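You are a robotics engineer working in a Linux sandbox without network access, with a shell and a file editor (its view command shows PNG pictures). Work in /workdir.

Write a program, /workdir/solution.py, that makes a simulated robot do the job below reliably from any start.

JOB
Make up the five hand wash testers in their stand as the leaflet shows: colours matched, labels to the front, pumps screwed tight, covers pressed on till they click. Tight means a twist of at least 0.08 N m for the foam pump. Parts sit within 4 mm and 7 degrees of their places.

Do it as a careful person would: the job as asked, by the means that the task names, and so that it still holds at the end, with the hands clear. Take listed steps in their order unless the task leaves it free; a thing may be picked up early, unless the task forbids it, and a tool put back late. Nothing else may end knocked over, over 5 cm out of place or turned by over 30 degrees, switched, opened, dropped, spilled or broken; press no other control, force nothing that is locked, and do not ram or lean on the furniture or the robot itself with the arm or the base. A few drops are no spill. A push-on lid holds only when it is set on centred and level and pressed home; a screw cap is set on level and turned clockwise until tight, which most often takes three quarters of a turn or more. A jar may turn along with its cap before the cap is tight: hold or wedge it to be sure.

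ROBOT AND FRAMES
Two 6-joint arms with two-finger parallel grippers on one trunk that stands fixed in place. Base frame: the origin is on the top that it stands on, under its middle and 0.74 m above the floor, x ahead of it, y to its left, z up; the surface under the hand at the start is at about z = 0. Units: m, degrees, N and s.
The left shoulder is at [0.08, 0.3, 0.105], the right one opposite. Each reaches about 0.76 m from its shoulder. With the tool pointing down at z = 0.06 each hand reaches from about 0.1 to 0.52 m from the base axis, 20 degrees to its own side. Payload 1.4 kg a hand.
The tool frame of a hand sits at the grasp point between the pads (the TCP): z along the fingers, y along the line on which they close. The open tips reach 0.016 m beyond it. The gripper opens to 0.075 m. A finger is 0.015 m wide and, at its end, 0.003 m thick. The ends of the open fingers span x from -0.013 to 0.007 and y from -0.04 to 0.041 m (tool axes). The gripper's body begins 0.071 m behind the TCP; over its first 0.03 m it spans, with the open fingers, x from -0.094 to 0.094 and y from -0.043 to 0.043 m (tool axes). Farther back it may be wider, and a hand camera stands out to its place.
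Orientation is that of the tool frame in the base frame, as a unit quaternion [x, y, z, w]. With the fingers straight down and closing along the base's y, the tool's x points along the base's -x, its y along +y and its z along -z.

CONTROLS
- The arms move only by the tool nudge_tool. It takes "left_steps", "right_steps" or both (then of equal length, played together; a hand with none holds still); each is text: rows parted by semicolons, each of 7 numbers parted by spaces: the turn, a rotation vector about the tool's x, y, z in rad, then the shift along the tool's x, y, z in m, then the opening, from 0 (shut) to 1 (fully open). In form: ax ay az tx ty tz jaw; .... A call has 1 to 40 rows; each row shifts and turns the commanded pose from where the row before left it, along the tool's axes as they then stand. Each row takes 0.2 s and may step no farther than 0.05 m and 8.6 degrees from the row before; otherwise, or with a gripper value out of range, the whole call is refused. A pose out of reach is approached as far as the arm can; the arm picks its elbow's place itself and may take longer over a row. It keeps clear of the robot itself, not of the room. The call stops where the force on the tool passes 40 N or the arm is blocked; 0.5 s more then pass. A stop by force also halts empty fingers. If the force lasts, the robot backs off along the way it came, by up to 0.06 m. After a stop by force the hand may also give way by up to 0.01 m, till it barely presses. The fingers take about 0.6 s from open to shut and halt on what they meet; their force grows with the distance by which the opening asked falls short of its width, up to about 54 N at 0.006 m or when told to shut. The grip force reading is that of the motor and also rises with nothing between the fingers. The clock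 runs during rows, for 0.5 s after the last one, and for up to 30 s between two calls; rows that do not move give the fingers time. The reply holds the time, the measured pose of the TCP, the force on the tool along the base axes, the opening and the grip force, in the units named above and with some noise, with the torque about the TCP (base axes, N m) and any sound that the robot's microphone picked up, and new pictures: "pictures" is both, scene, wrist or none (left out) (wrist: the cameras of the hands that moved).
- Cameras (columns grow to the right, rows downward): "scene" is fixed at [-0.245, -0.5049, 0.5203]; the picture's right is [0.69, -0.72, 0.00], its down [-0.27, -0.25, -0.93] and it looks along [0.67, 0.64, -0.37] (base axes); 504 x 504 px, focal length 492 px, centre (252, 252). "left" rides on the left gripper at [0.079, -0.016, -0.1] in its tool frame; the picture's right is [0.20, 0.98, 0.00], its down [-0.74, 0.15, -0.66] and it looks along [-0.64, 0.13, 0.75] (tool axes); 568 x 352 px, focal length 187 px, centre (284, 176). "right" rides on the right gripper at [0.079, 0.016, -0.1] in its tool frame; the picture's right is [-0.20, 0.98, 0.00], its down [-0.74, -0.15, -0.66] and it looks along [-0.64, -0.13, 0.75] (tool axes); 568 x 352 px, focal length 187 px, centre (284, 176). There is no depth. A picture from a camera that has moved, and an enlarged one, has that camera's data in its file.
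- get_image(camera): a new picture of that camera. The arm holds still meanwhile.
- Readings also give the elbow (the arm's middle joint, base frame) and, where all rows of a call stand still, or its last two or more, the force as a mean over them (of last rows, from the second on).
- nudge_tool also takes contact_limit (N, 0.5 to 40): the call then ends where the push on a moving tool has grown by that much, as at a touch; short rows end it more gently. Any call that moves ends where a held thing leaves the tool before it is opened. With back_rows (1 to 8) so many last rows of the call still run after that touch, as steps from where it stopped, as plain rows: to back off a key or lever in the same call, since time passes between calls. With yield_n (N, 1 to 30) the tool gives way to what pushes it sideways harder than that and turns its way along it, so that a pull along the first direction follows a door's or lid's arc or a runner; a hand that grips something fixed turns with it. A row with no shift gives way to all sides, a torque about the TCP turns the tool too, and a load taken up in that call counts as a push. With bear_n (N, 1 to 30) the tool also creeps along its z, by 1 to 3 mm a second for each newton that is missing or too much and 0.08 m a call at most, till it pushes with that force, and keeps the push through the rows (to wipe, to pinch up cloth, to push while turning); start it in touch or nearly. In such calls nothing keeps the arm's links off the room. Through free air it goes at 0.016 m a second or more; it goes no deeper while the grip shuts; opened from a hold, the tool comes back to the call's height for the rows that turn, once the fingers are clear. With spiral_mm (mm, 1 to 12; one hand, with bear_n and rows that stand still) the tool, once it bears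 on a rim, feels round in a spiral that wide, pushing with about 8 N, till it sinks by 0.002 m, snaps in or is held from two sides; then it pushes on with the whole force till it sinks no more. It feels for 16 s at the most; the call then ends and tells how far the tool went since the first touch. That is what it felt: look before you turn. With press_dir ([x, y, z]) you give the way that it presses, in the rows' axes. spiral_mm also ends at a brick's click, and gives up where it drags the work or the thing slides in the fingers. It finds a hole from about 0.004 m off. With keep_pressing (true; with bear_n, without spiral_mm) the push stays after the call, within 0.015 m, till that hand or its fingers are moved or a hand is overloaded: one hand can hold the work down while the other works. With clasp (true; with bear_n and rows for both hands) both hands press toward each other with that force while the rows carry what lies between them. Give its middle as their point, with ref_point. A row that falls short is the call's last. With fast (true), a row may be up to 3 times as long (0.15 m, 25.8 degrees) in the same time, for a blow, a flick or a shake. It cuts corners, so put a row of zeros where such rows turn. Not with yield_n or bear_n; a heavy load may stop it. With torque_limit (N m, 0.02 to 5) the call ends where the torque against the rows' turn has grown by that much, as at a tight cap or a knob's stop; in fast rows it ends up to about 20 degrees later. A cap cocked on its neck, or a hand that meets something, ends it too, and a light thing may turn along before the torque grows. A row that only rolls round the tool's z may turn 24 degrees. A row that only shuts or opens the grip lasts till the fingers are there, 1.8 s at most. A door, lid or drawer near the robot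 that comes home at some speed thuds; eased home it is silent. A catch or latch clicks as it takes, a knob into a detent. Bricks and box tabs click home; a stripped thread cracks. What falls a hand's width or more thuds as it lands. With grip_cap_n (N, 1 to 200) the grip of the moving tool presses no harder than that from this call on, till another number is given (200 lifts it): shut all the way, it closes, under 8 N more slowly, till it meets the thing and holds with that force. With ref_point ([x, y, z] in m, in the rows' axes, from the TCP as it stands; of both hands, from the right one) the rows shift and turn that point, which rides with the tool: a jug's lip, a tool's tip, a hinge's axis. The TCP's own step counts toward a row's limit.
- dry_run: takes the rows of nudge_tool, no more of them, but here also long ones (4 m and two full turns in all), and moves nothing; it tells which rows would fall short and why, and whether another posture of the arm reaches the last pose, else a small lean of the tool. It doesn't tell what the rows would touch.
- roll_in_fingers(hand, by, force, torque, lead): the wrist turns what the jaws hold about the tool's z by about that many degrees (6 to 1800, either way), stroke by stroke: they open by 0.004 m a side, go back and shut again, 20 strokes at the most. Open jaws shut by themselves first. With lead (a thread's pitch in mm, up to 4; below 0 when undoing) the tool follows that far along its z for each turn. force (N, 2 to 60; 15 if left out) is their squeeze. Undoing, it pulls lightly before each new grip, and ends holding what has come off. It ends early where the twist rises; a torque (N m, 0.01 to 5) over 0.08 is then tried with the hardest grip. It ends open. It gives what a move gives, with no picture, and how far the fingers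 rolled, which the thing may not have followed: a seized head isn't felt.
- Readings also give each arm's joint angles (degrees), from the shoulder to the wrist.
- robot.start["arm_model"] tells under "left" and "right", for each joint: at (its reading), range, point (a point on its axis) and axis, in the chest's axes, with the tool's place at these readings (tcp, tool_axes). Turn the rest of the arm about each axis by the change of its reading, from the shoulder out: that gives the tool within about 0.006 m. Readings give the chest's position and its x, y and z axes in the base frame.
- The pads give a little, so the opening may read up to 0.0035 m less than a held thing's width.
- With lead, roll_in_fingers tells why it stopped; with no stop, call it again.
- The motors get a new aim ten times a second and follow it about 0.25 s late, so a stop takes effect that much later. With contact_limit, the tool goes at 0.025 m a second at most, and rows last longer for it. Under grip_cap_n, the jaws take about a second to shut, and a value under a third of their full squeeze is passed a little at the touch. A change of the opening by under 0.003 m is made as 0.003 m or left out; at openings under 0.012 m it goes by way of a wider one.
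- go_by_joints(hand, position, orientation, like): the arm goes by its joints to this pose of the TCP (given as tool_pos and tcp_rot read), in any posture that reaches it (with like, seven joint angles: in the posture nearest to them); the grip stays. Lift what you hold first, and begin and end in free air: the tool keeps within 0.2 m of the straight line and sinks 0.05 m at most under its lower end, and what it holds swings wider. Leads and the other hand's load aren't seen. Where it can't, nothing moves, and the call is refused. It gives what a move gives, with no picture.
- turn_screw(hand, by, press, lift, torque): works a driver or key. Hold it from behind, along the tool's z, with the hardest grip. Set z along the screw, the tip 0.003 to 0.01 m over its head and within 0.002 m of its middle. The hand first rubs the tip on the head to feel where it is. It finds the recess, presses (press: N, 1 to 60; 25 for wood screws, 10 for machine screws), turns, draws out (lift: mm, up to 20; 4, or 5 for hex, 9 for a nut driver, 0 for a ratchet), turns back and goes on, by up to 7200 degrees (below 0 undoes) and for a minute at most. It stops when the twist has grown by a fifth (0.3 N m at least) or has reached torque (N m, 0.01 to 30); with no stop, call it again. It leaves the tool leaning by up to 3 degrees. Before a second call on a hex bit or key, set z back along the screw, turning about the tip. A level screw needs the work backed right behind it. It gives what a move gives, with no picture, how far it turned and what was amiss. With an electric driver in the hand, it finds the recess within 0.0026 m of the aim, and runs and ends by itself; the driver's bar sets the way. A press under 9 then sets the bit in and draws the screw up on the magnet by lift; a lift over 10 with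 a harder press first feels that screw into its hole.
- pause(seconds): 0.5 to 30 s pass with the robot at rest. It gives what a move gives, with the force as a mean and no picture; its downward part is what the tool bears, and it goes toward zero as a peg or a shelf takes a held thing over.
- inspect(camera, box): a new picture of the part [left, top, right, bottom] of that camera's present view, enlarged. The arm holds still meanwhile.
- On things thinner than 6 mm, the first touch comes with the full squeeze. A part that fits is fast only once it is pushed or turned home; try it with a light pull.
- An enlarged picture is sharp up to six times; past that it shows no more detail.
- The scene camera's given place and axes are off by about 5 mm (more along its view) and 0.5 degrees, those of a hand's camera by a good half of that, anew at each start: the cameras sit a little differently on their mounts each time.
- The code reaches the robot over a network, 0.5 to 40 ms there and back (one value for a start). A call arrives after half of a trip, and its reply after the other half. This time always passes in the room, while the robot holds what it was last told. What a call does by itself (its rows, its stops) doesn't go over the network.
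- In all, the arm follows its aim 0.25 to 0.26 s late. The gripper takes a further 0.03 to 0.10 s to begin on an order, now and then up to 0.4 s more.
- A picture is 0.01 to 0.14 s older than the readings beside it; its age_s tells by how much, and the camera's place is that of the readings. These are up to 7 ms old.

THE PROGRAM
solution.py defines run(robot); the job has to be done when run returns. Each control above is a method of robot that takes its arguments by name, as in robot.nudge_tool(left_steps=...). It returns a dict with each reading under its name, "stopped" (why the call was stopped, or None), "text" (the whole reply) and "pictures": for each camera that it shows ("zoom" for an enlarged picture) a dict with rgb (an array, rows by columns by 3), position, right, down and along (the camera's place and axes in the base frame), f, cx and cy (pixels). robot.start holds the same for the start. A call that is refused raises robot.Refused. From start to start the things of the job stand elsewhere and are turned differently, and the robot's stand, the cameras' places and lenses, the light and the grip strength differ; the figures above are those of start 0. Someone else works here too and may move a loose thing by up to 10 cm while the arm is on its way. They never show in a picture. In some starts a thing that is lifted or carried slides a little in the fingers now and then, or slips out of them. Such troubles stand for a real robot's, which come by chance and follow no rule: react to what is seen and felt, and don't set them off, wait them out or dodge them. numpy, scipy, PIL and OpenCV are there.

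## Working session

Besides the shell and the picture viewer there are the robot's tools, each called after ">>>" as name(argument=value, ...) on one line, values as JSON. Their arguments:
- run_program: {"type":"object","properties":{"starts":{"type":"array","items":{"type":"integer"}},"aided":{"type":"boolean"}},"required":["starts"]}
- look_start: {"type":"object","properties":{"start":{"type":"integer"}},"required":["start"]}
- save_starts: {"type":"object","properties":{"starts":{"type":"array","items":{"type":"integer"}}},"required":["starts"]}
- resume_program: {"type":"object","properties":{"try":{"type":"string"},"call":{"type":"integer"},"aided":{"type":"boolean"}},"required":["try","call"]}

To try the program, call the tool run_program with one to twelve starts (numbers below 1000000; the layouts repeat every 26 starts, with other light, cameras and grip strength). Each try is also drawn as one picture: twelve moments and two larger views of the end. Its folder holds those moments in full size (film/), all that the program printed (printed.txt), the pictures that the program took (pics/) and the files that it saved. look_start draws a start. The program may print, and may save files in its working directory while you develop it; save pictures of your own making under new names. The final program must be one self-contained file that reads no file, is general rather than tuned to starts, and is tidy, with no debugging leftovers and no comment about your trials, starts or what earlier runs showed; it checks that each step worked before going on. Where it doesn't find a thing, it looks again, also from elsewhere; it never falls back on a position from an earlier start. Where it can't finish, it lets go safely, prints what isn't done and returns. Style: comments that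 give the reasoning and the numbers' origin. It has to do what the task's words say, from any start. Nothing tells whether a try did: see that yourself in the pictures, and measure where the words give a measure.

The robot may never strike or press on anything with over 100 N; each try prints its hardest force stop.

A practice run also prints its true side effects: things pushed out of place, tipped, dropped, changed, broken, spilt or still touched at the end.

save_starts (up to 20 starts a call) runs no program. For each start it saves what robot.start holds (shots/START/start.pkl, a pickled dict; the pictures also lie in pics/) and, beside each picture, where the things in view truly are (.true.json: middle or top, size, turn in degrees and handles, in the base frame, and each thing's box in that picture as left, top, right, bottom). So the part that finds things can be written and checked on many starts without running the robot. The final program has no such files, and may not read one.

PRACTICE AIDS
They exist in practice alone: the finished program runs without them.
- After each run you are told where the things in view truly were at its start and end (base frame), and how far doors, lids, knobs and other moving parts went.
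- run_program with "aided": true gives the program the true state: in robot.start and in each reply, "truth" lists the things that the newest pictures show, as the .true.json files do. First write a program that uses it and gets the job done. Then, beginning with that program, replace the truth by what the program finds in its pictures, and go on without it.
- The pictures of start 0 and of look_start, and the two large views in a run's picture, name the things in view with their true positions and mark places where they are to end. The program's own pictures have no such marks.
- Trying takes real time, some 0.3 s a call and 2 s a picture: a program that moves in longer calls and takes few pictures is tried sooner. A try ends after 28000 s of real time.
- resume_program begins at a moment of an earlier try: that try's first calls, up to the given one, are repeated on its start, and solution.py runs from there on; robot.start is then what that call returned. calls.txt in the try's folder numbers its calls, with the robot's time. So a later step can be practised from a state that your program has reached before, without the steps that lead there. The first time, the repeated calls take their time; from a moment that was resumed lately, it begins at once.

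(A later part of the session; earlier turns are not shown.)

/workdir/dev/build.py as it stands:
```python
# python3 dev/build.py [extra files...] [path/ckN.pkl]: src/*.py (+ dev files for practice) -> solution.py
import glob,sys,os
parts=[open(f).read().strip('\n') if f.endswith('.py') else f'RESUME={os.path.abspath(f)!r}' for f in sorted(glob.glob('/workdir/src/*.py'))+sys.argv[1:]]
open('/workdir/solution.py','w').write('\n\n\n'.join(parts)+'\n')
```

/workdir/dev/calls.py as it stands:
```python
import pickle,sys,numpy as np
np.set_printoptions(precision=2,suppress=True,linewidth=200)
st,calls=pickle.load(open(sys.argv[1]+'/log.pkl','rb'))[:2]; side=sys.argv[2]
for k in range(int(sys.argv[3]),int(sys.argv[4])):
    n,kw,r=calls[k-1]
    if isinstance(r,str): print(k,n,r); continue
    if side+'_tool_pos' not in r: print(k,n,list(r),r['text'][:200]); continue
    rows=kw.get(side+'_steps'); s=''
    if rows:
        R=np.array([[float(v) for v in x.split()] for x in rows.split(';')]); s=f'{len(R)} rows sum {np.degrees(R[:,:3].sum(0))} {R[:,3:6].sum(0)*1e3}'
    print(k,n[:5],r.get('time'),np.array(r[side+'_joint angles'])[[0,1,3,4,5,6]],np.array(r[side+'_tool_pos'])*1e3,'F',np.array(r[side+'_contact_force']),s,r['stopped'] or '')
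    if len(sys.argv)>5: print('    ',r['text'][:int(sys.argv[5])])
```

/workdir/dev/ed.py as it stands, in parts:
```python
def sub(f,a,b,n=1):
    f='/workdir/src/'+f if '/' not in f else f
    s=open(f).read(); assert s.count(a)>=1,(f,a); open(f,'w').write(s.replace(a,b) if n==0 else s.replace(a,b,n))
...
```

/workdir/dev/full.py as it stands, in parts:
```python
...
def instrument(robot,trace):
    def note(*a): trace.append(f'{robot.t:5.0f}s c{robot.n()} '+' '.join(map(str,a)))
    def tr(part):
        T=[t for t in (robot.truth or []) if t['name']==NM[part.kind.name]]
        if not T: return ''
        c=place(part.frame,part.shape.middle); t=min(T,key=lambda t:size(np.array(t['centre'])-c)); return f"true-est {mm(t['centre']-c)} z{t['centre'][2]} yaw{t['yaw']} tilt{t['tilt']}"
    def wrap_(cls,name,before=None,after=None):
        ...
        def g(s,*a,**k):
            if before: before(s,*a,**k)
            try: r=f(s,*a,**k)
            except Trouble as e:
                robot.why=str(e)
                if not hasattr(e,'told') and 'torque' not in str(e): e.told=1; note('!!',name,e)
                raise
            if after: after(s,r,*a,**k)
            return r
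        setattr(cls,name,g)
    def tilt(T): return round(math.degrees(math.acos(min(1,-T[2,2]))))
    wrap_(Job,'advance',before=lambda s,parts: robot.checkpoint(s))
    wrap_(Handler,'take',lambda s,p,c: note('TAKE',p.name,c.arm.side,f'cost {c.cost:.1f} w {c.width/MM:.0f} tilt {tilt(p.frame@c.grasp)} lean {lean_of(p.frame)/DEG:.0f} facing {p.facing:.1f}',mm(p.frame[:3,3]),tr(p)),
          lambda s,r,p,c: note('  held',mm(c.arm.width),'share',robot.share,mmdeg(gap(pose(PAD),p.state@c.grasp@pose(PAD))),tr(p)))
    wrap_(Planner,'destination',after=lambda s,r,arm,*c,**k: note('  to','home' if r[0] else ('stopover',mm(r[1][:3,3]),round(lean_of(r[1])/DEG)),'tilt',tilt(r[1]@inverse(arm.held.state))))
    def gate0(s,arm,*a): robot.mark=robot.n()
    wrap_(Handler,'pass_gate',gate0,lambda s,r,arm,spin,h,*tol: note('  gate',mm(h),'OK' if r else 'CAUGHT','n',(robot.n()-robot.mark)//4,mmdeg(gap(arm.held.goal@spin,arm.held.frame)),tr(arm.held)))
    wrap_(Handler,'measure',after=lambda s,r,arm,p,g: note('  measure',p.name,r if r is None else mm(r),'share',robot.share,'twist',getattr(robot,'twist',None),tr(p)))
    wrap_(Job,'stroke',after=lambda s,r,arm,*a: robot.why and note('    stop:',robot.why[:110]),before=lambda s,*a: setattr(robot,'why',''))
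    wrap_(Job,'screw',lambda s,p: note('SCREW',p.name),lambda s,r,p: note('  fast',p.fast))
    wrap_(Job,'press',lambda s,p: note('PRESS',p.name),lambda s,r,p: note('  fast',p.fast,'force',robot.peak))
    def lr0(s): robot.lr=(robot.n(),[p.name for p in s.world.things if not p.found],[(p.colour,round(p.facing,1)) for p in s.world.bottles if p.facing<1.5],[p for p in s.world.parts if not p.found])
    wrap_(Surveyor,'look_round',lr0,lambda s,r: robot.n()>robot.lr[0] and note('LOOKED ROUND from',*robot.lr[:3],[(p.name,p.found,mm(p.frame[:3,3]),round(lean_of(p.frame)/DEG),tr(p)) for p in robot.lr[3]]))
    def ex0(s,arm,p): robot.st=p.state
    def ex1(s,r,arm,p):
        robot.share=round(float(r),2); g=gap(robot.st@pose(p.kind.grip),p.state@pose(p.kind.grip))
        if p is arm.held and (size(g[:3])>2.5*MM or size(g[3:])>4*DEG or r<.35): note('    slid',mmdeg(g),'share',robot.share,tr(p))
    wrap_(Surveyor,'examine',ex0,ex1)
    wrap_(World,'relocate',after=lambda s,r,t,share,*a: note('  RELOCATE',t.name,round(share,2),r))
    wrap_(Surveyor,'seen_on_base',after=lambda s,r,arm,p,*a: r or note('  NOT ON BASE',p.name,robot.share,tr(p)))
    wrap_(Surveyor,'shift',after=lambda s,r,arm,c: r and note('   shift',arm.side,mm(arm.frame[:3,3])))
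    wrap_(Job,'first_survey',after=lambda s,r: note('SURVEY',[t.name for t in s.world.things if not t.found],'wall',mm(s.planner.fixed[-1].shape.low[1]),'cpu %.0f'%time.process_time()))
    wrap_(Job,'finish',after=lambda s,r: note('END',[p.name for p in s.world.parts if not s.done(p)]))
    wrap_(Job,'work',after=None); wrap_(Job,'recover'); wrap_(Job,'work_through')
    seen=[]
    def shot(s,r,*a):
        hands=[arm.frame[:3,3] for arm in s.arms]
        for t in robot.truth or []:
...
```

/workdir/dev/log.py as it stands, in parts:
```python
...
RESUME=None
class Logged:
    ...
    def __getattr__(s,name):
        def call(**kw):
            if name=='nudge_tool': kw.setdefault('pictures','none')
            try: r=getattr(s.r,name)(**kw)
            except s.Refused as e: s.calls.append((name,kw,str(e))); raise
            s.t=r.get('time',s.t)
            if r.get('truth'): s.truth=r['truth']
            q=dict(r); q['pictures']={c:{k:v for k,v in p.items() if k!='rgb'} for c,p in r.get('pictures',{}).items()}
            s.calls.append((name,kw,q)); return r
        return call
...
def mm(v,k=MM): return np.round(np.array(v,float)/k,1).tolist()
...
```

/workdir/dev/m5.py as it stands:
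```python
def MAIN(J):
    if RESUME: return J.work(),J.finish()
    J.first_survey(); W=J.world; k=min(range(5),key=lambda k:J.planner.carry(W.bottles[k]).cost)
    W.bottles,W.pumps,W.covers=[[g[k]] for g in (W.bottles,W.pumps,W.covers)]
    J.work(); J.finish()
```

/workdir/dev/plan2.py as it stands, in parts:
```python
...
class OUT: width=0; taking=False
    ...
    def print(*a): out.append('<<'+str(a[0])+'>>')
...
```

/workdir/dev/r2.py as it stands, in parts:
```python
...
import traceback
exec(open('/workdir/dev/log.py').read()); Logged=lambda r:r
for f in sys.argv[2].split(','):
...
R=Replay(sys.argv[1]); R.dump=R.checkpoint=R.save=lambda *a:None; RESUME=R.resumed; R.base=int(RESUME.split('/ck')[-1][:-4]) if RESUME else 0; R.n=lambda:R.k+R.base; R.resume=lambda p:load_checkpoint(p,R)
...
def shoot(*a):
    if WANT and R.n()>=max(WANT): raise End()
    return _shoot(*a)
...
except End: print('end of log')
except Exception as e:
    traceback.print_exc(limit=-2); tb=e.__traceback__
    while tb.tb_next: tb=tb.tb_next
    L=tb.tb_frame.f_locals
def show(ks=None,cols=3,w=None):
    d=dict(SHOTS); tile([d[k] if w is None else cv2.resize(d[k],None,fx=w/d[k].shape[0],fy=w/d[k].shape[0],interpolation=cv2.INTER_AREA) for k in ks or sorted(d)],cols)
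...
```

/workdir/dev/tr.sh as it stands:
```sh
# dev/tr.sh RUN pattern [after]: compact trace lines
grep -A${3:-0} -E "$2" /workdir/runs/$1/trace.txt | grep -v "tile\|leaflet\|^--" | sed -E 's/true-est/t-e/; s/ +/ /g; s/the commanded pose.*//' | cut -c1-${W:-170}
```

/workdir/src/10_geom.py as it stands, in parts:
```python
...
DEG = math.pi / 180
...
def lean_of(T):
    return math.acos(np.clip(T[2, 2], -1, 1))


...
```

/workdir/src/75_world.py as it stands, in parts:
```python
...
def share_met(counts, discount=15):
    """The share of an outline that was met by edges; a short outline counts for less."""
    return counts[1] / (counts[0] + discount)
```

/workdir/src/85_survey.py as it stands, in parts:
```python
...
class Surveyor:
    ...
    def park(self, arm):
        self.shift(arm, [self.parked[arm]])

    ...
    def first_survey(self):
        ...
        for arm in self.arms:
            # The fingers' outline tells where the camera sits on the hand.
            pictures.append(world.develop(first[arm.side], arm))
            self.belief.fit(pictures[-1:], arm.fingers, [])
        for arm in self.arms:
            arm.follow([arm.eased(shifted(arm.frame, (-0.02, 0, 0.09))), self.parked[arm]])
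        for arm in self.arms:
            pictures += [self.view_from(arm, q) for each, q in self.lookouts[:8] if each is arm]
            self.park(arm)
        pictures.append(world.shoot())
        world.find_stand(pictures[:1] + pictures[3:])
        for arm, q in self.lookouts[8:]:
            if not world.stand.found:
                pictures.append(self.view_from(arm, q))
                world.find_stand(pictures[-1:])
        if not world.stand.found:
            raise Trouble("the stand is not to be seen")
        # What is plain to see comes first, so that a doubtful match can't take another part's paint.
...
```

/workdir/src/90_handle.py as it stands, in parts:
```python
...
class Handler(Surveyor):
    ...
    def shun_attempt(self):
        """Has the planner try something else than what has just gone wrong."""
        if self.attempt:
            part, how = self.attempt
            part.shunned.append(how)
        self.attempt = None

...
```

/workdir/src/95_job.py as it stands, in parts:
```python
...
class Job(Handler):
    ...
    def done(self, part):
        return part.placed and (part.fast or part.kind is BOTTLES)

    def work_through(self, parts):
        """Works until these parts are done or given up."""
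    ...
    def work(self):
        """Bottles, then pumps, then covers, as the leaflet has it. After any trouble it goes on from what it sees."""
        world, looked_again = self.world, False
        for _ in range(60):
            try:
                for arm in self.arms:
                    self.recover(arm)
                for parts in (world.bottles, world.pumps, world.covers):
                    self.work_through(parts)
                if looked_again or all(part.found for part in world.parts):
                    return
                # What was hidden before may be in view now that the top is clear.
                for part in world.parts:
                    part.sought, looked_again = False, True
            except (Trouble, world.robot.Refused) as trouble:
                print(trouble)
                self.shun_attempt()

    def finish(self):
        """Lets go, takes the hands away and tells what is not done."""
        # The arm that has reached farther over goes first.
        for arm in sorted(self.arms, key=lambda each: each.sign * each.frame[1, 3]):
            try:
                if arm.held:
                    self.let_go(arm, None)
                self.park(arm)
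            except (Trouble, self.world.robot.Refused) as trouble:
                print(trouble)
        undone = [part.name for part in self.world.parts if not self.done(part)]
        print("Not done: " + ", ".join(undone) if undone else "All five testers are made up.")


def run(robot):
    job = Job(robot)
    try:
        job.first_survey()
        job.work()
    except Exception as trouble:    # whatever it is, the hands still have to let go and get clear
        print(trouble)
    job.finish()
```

```bash
cd /workdir && python3 - <<'E'
import sys; sys.path.insert(0,'dev')
from ed import *
sub('85_survey.py','''            self.park(arm)
        pictures.append(world.shoot())''','''            # The right arm stays at its last lookout, where it hides least from the scene camera.
            if arm.side == "left":
                self.park(arm)
        pictures.append(world.shoot())''')
sub('95_job.py','''            except (Trouble, world.robot.Refused) as trouble:
                print(trouble)
                self.shun_attempt()''','''            except Exception as trouble:    # also a refused call, or a fit that fails in its arithmetic
                print(trouble)
                self.shun_attempt()''')
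sub('95_job.py','''            except (Trouble, self.world.robot.Refused) as trouble:''','''            except Exception as trouble:''')
sub('dev/full.py','''                raise
            if after''','''                raise
            except Exception as e:
                if not hasattr(e,'told'): e.told=1; note('!!BUG',name,traceback.format_exc(limit=-3)); print('BUG')
                raise
            if after''')
sub('dev/full.py',"""    def ex0(s,arm,p): robot.st=p.state""","""    robot.share=0
    def fit1(s,r,*p): robot.sup=r
    wrap_(World,'fit',after=fit1)
    def ex0(s,arm,p): robot.st=p.state""")
sub('dev/full.py',"""note('  measure',p.name,r if r is None else mm(r),'share',robot.share,""","""note('  measure',p.name,r if r is None else mm(r),'lean',round(lean_of(p.frame)/DEG),'share',round(share_met(robot.sup[p]),2),""")
sub('dev/full.py',"note('  NOT ON BASE',p.name,robot.share,tr(p))","note('  NOT ON BASE',p.name,tr(p))")
sub('dev/log.py',"""            s.calls.append((name,kw,q)); return r""","""            s.calls.append((name,kw,q)); return r""")
E
python3 dev/build.py dev/log.py dev/full.py dev/m5.py
cat > /tmp/c.py <<'E'
for l in R.trace: print(l[:150])
E
CK=328 WANT="361" python3 dev/r2.py runs/032_start57 dev/full.py "$(cat /tmp/c.py)" 2>&1 | tail -12 | cut -c1-200
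```

```text
  File "/
  738s c560 !!BUG shift Traceback (most recent call last):
  File "dev/full.py", line 13, in g
    try: r=f(s,*a,**k)
           ~^^^^^^^^^^
  File "/
  738s c560 !!BUG shift Traceback (most recent call last):
  File "dev/full.py", line 13, in g
    try: r=f(s,*a,**k)
           ~^^^^^^^^^^
  File "/
  738s c560 END ['pink cover', 'yellow cover', 'green cover', 'blue cover', 'orange cover', 'pink pump', 'yellow pump', 'green pump', 'blue pump', 'or
```

```bash
cd /workdir && cat > dev/m6.py <<'E'
def MAIN(J):
    W=J.world
    if not RESUME: return
    J.work_through([p for p in W.parts if p.placed and not J.done(p)]); J.finish()
E
python3 dev/build.py dev/log.py dev/full.py dev/m6.py runs/032_start57/ck328.pkl; W=150 bash dev/tr.sh 032_start57 "PRESS|held up|  fast" | tail -12; W=150 bash dev/tr.sh 032_start44 "PRESS|held up|SCREW"
```

```text
 1367s c1025 PRESS green cover
 1387s c1044 fast True force 11.7
 1424s c1090 PRESS yellow cover
 1443s c1107 !! follow the left arm was held up
 1443s c1107 PRESS yellow cover
 1464s c1128 fast True force 22.6
 1498s c1176 PRESS pink cover
 1518s c1195 !! follow the left arm was held up
 1518s c1195 PRESS pink cover
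 1534s c1212 fast True force 3.9
 1574s c1263 PRESS orange cover
 1590s c1278 fast True force 18.3
 382s c367 SCREW orange pump
 559s c485 SCREW blue pump
 730s c603 SCREW green pump
 896s c715 SCREW yellow pump
 1122s c855 SCREW pink pump
 1270s c962 PRESS orange cover
 1328s c1023 PRESS blue cover
 1392s c1101 PRESS green cover
 1456s c1175 PRESS yellow cover
 1476s c1193 !! follow the left arm was held up
 1476s c1193 PRESS yellow cover
 1541s c1271 PRESS pink cover
 1562s c1290 !! follow the left arm was held up
 1562s c1290 PRESS pink cover
```

>>> resume_program(try="032_start57", call=328, aided=true)

```text
start 57: the program ran to its end; ended at 492 s after 61 calls; force stops 0; side effects: none; picture: runs/033_start57/film.png
truly, at the start (base frame, m): tester stand middle [0.221, 0.167, 0.017], turned -82.0 degrees; tester bottle middle [0.322, 0.031, 0.044], turned -83.0 degrees; tester bottle middle [0.408, 0.476, 0.044], turned 136.0 degrees; tester bottle middle [0.422, 0.212, 0.044], turned 159.0 degrees; tester bottle middle [0.39, 0.401, 0.044], turned 122.0 degrees; tester bottle middle [0.258, 0.41, 0.044], turned 110.0 degrees; foam pump middle [0.408, 0.051, 0.065], turned -90.0 degrees; pump cover middle [0.393, 0.309, 0.017], turned 66.0 degrees; foam pump middle [0.407, -0.169, 0.022], turned -126.0 degrees; pump cover middle [0.357, 0.24, 0.017], turned 78.0 degrees; foam pump middle [0.408, 0.101, 0.065], turned 10.0 degrees; pump cover middle [0.333, 0.332, 0.017], turned 72.0 degrees; foam pump middle [0.409, 0.001, 0.065], turned 60.0 degrees; pump cover middle [0.341, 0.182, 0.017], turned 56.0 degrees; foam pump middle [0.409, -0.049, 0.065], turned 110.0 degrees; pump cover middle [0.322, 0.495, 0.017], turned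 -103.0 degrees
truly, at the end (base frame, m): tester stand middle [0.221, 0.167, 0.017], turned -82.0 degrees; tester bottle middle [0.2, 0.317, 0.052], turned -83.0 degrees; tester bottle middle [0.211, 0.242, 0.052], turned -80.0 degrees; tester bottle middle [0.221, 0.168, 0.052], turned -83.0 degrees; tester bottle middle [0.231, 0.092, 0.052], turned -83.0 degrees; tester bottle middle [0.241, 0.016, 0.052], turned -82.0 degrees; foam pump middle [0.408, 0.051, 0.065], turned -90.0 degrees; pump cover middle [0.393, 0.309, 0.017], turned 66.0 degrees; foam pump middle [0.211, 0.242, 0.075], turned 146.0 degrees; pump cover middle [0.357, 0.24, 0.017], turned 78.0 degrees; foam pump middle [0.408, 0.101, 0.065], turned 10.0 degrees; pump cover middle [0.333, 0.332, 0.017], turned 72.0 degrees; foam pump middle [0.409, 0.001, 0.065], turned 60.0 degrees; pump cover middle [0.341, 0.182, 0.017], turned 56.0 degrees; foam pump middle [0.409, -0.049, 0.065], turned 110.0 degrees; pump cover middle [0.322, 0.495, 0.017], turned -103.0 degrees
Not done: pink cover, yellow cover, green cover, blue cover, orange cover, pink pump, green pump, blue pump, orange pump
cpu 4 wall 114
```

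```bash
cd /workdir && W=150 bash dev/tr.sh 033_start57 "." ; python3 dev/build.py dev/log.py dev/full.py dev/m6.py runs/032_start57/ck1176.pkl
```

```text
 0s c328 SCREW yellow pump
 376s c330 shift right [181.2, -30.4, 275.7]
 392s c343 measure yellow pump 6.1 lean 1 share 0.79 twist 0.05 t-e [-0.6, -3.2, -2.4] z0.081 yaw143.0 tilt0
 408s c349 measure yellow pump 4.6 lean 1 share 0.73 twist -0.02 t-e [-0.8, -3.4, -1.9] z0.08 yaw-21.0 tilt0
 424s c355 measure yellow pump 3.3 lean 0 share 0.66 twist 0.01 t-e [-0.7, -2.1, -1.6] z0.079 yaw174.0 tilt0
 441s c361 measure yellow pump 2.0 lean 1 share 0.79 twist 0.03 t-e [-0.8, -3.3, -2.3] z0.077 yaw9.0 tilt0
 458s c368 measure yellow pump 0.4 lean 1 share 0.7 twist 0.0 t-e [-1.6, -3.0, -1.7] z0.076 yaw-155.0 tilt0
 472s c372 stop: the left arm stopped: stopped in row 10 (left hand): the torque grew by the amount asked; 
 472s c375 measure yellow pump 0.1 lean 1 share 0.79 twist 0.06 t-e [-1.5, -3.2, -2.4] z0.075 yaw142.0 tilt0
 482s c380 stop: the left arm stopped: stopped in row 3 (left hand): the torque grew by the amount asked; 
 482s c383 measure yellow pump 0.2 lean 1 share 0.75 twist 0.0 t-e [-0.9, -2.8, -2.5] z0.075 yaw146.0 tilt0
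 485s c385 fast True
 488s c387 shift right [211.0, -299.4, 300.9]
 492s c389 shift left [205.0, 303.6, 298.6]
 492s c389 END ['pink cover', 'yellow cover', 'green cover', 'blue cover', 'orange cover', 'pink pump', 'green pump', 'blue pump', 'orange pump']
```

>>> resume_program(try="032_start57", call=1176, aided=true)

```text
start 57: the program ran to its end; ended at 1524 s after 25 calls; force stops 0; side effects: none; picture: runs/034_start57/film.png
truly, at the start (base frame, m): tester stand middle [0.221, 0.167, 0.017], turned -82.0 degrees; tester bottle middle [0.322, 0.031, 0.044], turned -83.0 degrees; tester bottle middle [0.408, 0.476, 0.044], turned 136.0 degrees; tester bottle middle [0.422, 0.212, 0.044], turned 159.0 degrees; tester bottle middle [0.39, 0.401, 0.044], turned 122.0 degrees; tester bottle middle [0.258, 0.41, 0.044], turned 110.0 degrees; foam pump middle [0.408, 0.051, 0.065], turned -90.0 degrees; pump cover middle [0.393, 0.309, 0.017], turned 66.0 degrees; foam pump middle [0.407, -0.169, 0.022], turned -126.0 degrees; pump cover middle [0.357, 0.24, 0.017], turned 78.0 degrees; foam pump middle [0.408, 0.101, 0.065], turned 10.0 degrees; pump cover middle [0.333, 0.332, 0.017], turned 72.0 degrees; foam pump middle [0.409, 0.001, 0.065], turned 60.0 degrees; pump cover middle [0.341, 0.182, 0.017], turned 56.0 degrees; foam pump middle [0.409, -0.049, 0.065], turned 110.0 degrees; pump cover middle [0.322, 0.495, 0.017], turned -103.0 degrees
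truly, at the end (base frame, m): tester stand middle [0.221, 0.167, 0.017], turned -82.0 degrees; tester bottle middle [0.201, 0.318, 0.052], turned -81.0 degrees; tester bottle middle [0.211, 0.243, 0.052], turned -82.0 degrees; tester bottle middle [0.221, 0.167, 0.052], turned -81.0 degrees; tester bottle middle [0.231, 0.092, 0.052], turned -83.0 degrees; tester bottle middle [0.241, 0.017, 0.052], turned -83.0 degrees; foam pump middle [0.201, 0.318, 0.075], turned -53.0 degrees; pump cover middle [0.201, 0.318, 0.116], turned 105.0 degrees; foam pump middle [0.211, 0.243, 0.075], turned 130.0 degrees; pump cover middle [0.211, 0.243, 0.116], turned 105.0 degrees; foam pump middle [0.221, 0.167, 0.075], turned -41.0 degrees; pump cover middle [0.221, 0.167, 0.116], turned -15.0 degrees; foam pump middle [0.231, 0.092, 0.075], turned 50.0 degrees; pump cover middle [0.231, 0.092, 0.116], turned 51.0 degrees; foam pump middle [0.241, 0.017, 0.075], turned 128.0 degrees; pump cover middle [0.322, 0.495, 0.017], turned -103.0 degrees
Not done: orange cover
cpu 2 wall 22
```

```bash
cd /workdir && W=150 bash dev/tr.sh 034_start57 "." | head -6; python3 dev/calls.py runs/034_start57 left 12 21 | cut -c1-150 | grep nudge; python3 dev/build.py dev/log.py dev/full.py dev/m5.py
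```

```text
 0s c1176 PRESS pink cover
 1502s c1178 shift right [178.5, -28.0, 273.4]
 1515s c1192 ['heard: snap']
 1518s c1197 measure pink cover -0.5 lean 1 share 0.93 twist 0.04 t-e [-2.4, -2.5, -1.9] z0.116 yaw105.0 tilt0
 1518s c1197 fast True force 17.8
 1522s c1199 shift right [210.3, -300.0, 301.2]
12 nudge 1508.5 [ -5.6 -36.9 121.6  74.5  92.5   1.6] [202.9 320.1 158.2] F [-0.2  2.6 -0.7] 4 rows sum [-0.04  0.03 -0.01] [-0.01  0.45  0.08] 
13 nudge 1509.8 [ -5.2 -36.8 121.6  74.5  92.4   1.9] [203.2 318.5 158.3] F [-0.6  0.6 -0.8] 4 rows sum [0.15 0.02 0.12] [ 0.   -1.18  0.03] 
14 nudge 1511.3 [ -5.2 -37.4 123.3  73.1  92.3   1.9] [203.6 318.5 152. ] F [-1.3  0.2  1.1] 5 rows sum [ 0.03 -0.03  0.1 ] [ 2.85 -0.35  7.42] 
15 nudge 1513.1 [ -4.7 -36.9 123.5  73.2  92.4   2.1] [203.  317.3 149.7] F [0.2 2.1 9.3] 6 rows sum [-0.02  6.15  0.2 ] [21.85 -0.2   8.65] 
16 nudge 1514.8 [ -5.1 -37.  124.   73.1  92.    1.8] [202.2 317.1 148. ] F [ 1.2  1.4 17.8] 6 rows sum [-0.01  4.1   0.12] [14.24 -0.12  5.61] 
17 nudge 1516.4 [ -5.2 -37.5 123.7  72.8  92.2   1.8] [203.7 318.1 150.6] F [-1.6 -1.   0.4] 5 rows sum [  0.03 -10.25  -0.32] [-35.69   0.35 -15.23] 
18 nudge 1517.9 [ -5.1 -37.2 116.9  79.3  92.2   2. ] [194.9 316.9 178.2] F [ 0.5 -1.8  1. ] 5 rows sum [ 0.19 -0.09  0.07] [ -0.95   0.23 -29.85] 
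```

>>> run_program(starts=[53], aided=true)

```text
start 53: the program ran to its end; ended at 352 s after 240 calls; force stops 0; side effects: none; picture: runs/035_start53/film.png
truly, at the start (base frame, m): tester stand middle [0.319, 0.051, 0.017], turned -91.0 degrees; tester bottle middle [0.502, 0.119, 0.044], turned -78.0 degrees; tester bottle middle [0.495, 0.298, 0.044], turned 12.0 degrees; tester bottle middle [0.241, 0.229, 0.044], turned 2.0 degrees; tester bottle middle [0.512, 0.225, 0.044], turned 94.0 degrees; tester bottle middle [0.419, -0.004, 0.044], turned 155.0 degrees; foam pump middle [0.5, -0.055, 0.065], turned -90.0 degrees; pump cover middle [0.445, 0.229, 0.017], turned 79.0 degrees; foam pump middle [0.512, -0.261, 0.022], turned -121.0 degrees; pump cover middle [0.431, 0.163, 0.017], turned 105.0 degrees; foam pump middle [0.5, -0.005, 0.065], turned 10.0 degrees; pump cover middle [0.431, 0.298, 0.017], turned 105.0 degrees; foam pump middle [0.5, -0.105, 0.065], turned 60.0 degrees; pump cover middle [0.427, 0.086, 0.017], turned -153.0 degrees; foam pump middle [0.5, -0.155, 0.065], turned 110.0 degrees; pump cover middle [0.332, 0.387, 0.017], turned -160.0 degrees
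truly, at the end (base frame, m): tester stand middle [0.319, 0.051, 0.017], turned -91.0 degrees; tester bottle middle [0.502, 0.119, 0.044], turned -78.0 degrees; tester bottle middle [0.495, 0.298, 0.044], turned 12.0 degrees; tester bottle middle [0.319, 0.05, 0.052], turned -91.0 degrees; tester bottle middle [0.512, 0.225, 0.044], turned 94.0 degrees; tester bottle middle [0.419, -0.004, 0.044], turned 155.0 degrees; foam pump middle [0.5, -0.055, 0.065], turned -90.0 degrees; pump cover middle [0.445, 0.229, 0.017], turned 79.0 degrees; foam pump middle [0.512, -0.261, 0.022], turned -121.0 degrees; pump cover middle [0.431, 0.163, 0.017], turned 105.0 degrees; foam pump middle [0.319, 0.05, 0.075], turned -139.0 degrees; pump cover middle [0.319, 0.05, 0.116], turned 61.0 degrees; foam pump middle [0.5, -0.105, 0.065], turned 60.0 degrees; pump cover middle [0.427, 0.086, 0.017], turned -153.0 degrees; foam pump middle [0.5, -0.155, 0.065], turned 110.0 degrees; pump cover middle [0.332, 0.387, 0.017], turned -160.0 degrees
Not done: pink bottle, yellow bottle, blue bottle, orange bottle, pink cover, yellow cover, blue cover, orange cover, pink pump, yellow pump, blue pump, orange pump
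cpu 72 wall 350
```

```bash
cd /workdir && python3 dev/build.py dev/log.py dev/full.py && rm -rf /tmp/src_036 && cp -r src /tmp/src_036 && df -h /workdir | tail -1 && du -sh runs
```

```text
/dev/vda        252G   12G   70G  15% /
10G	runs
```

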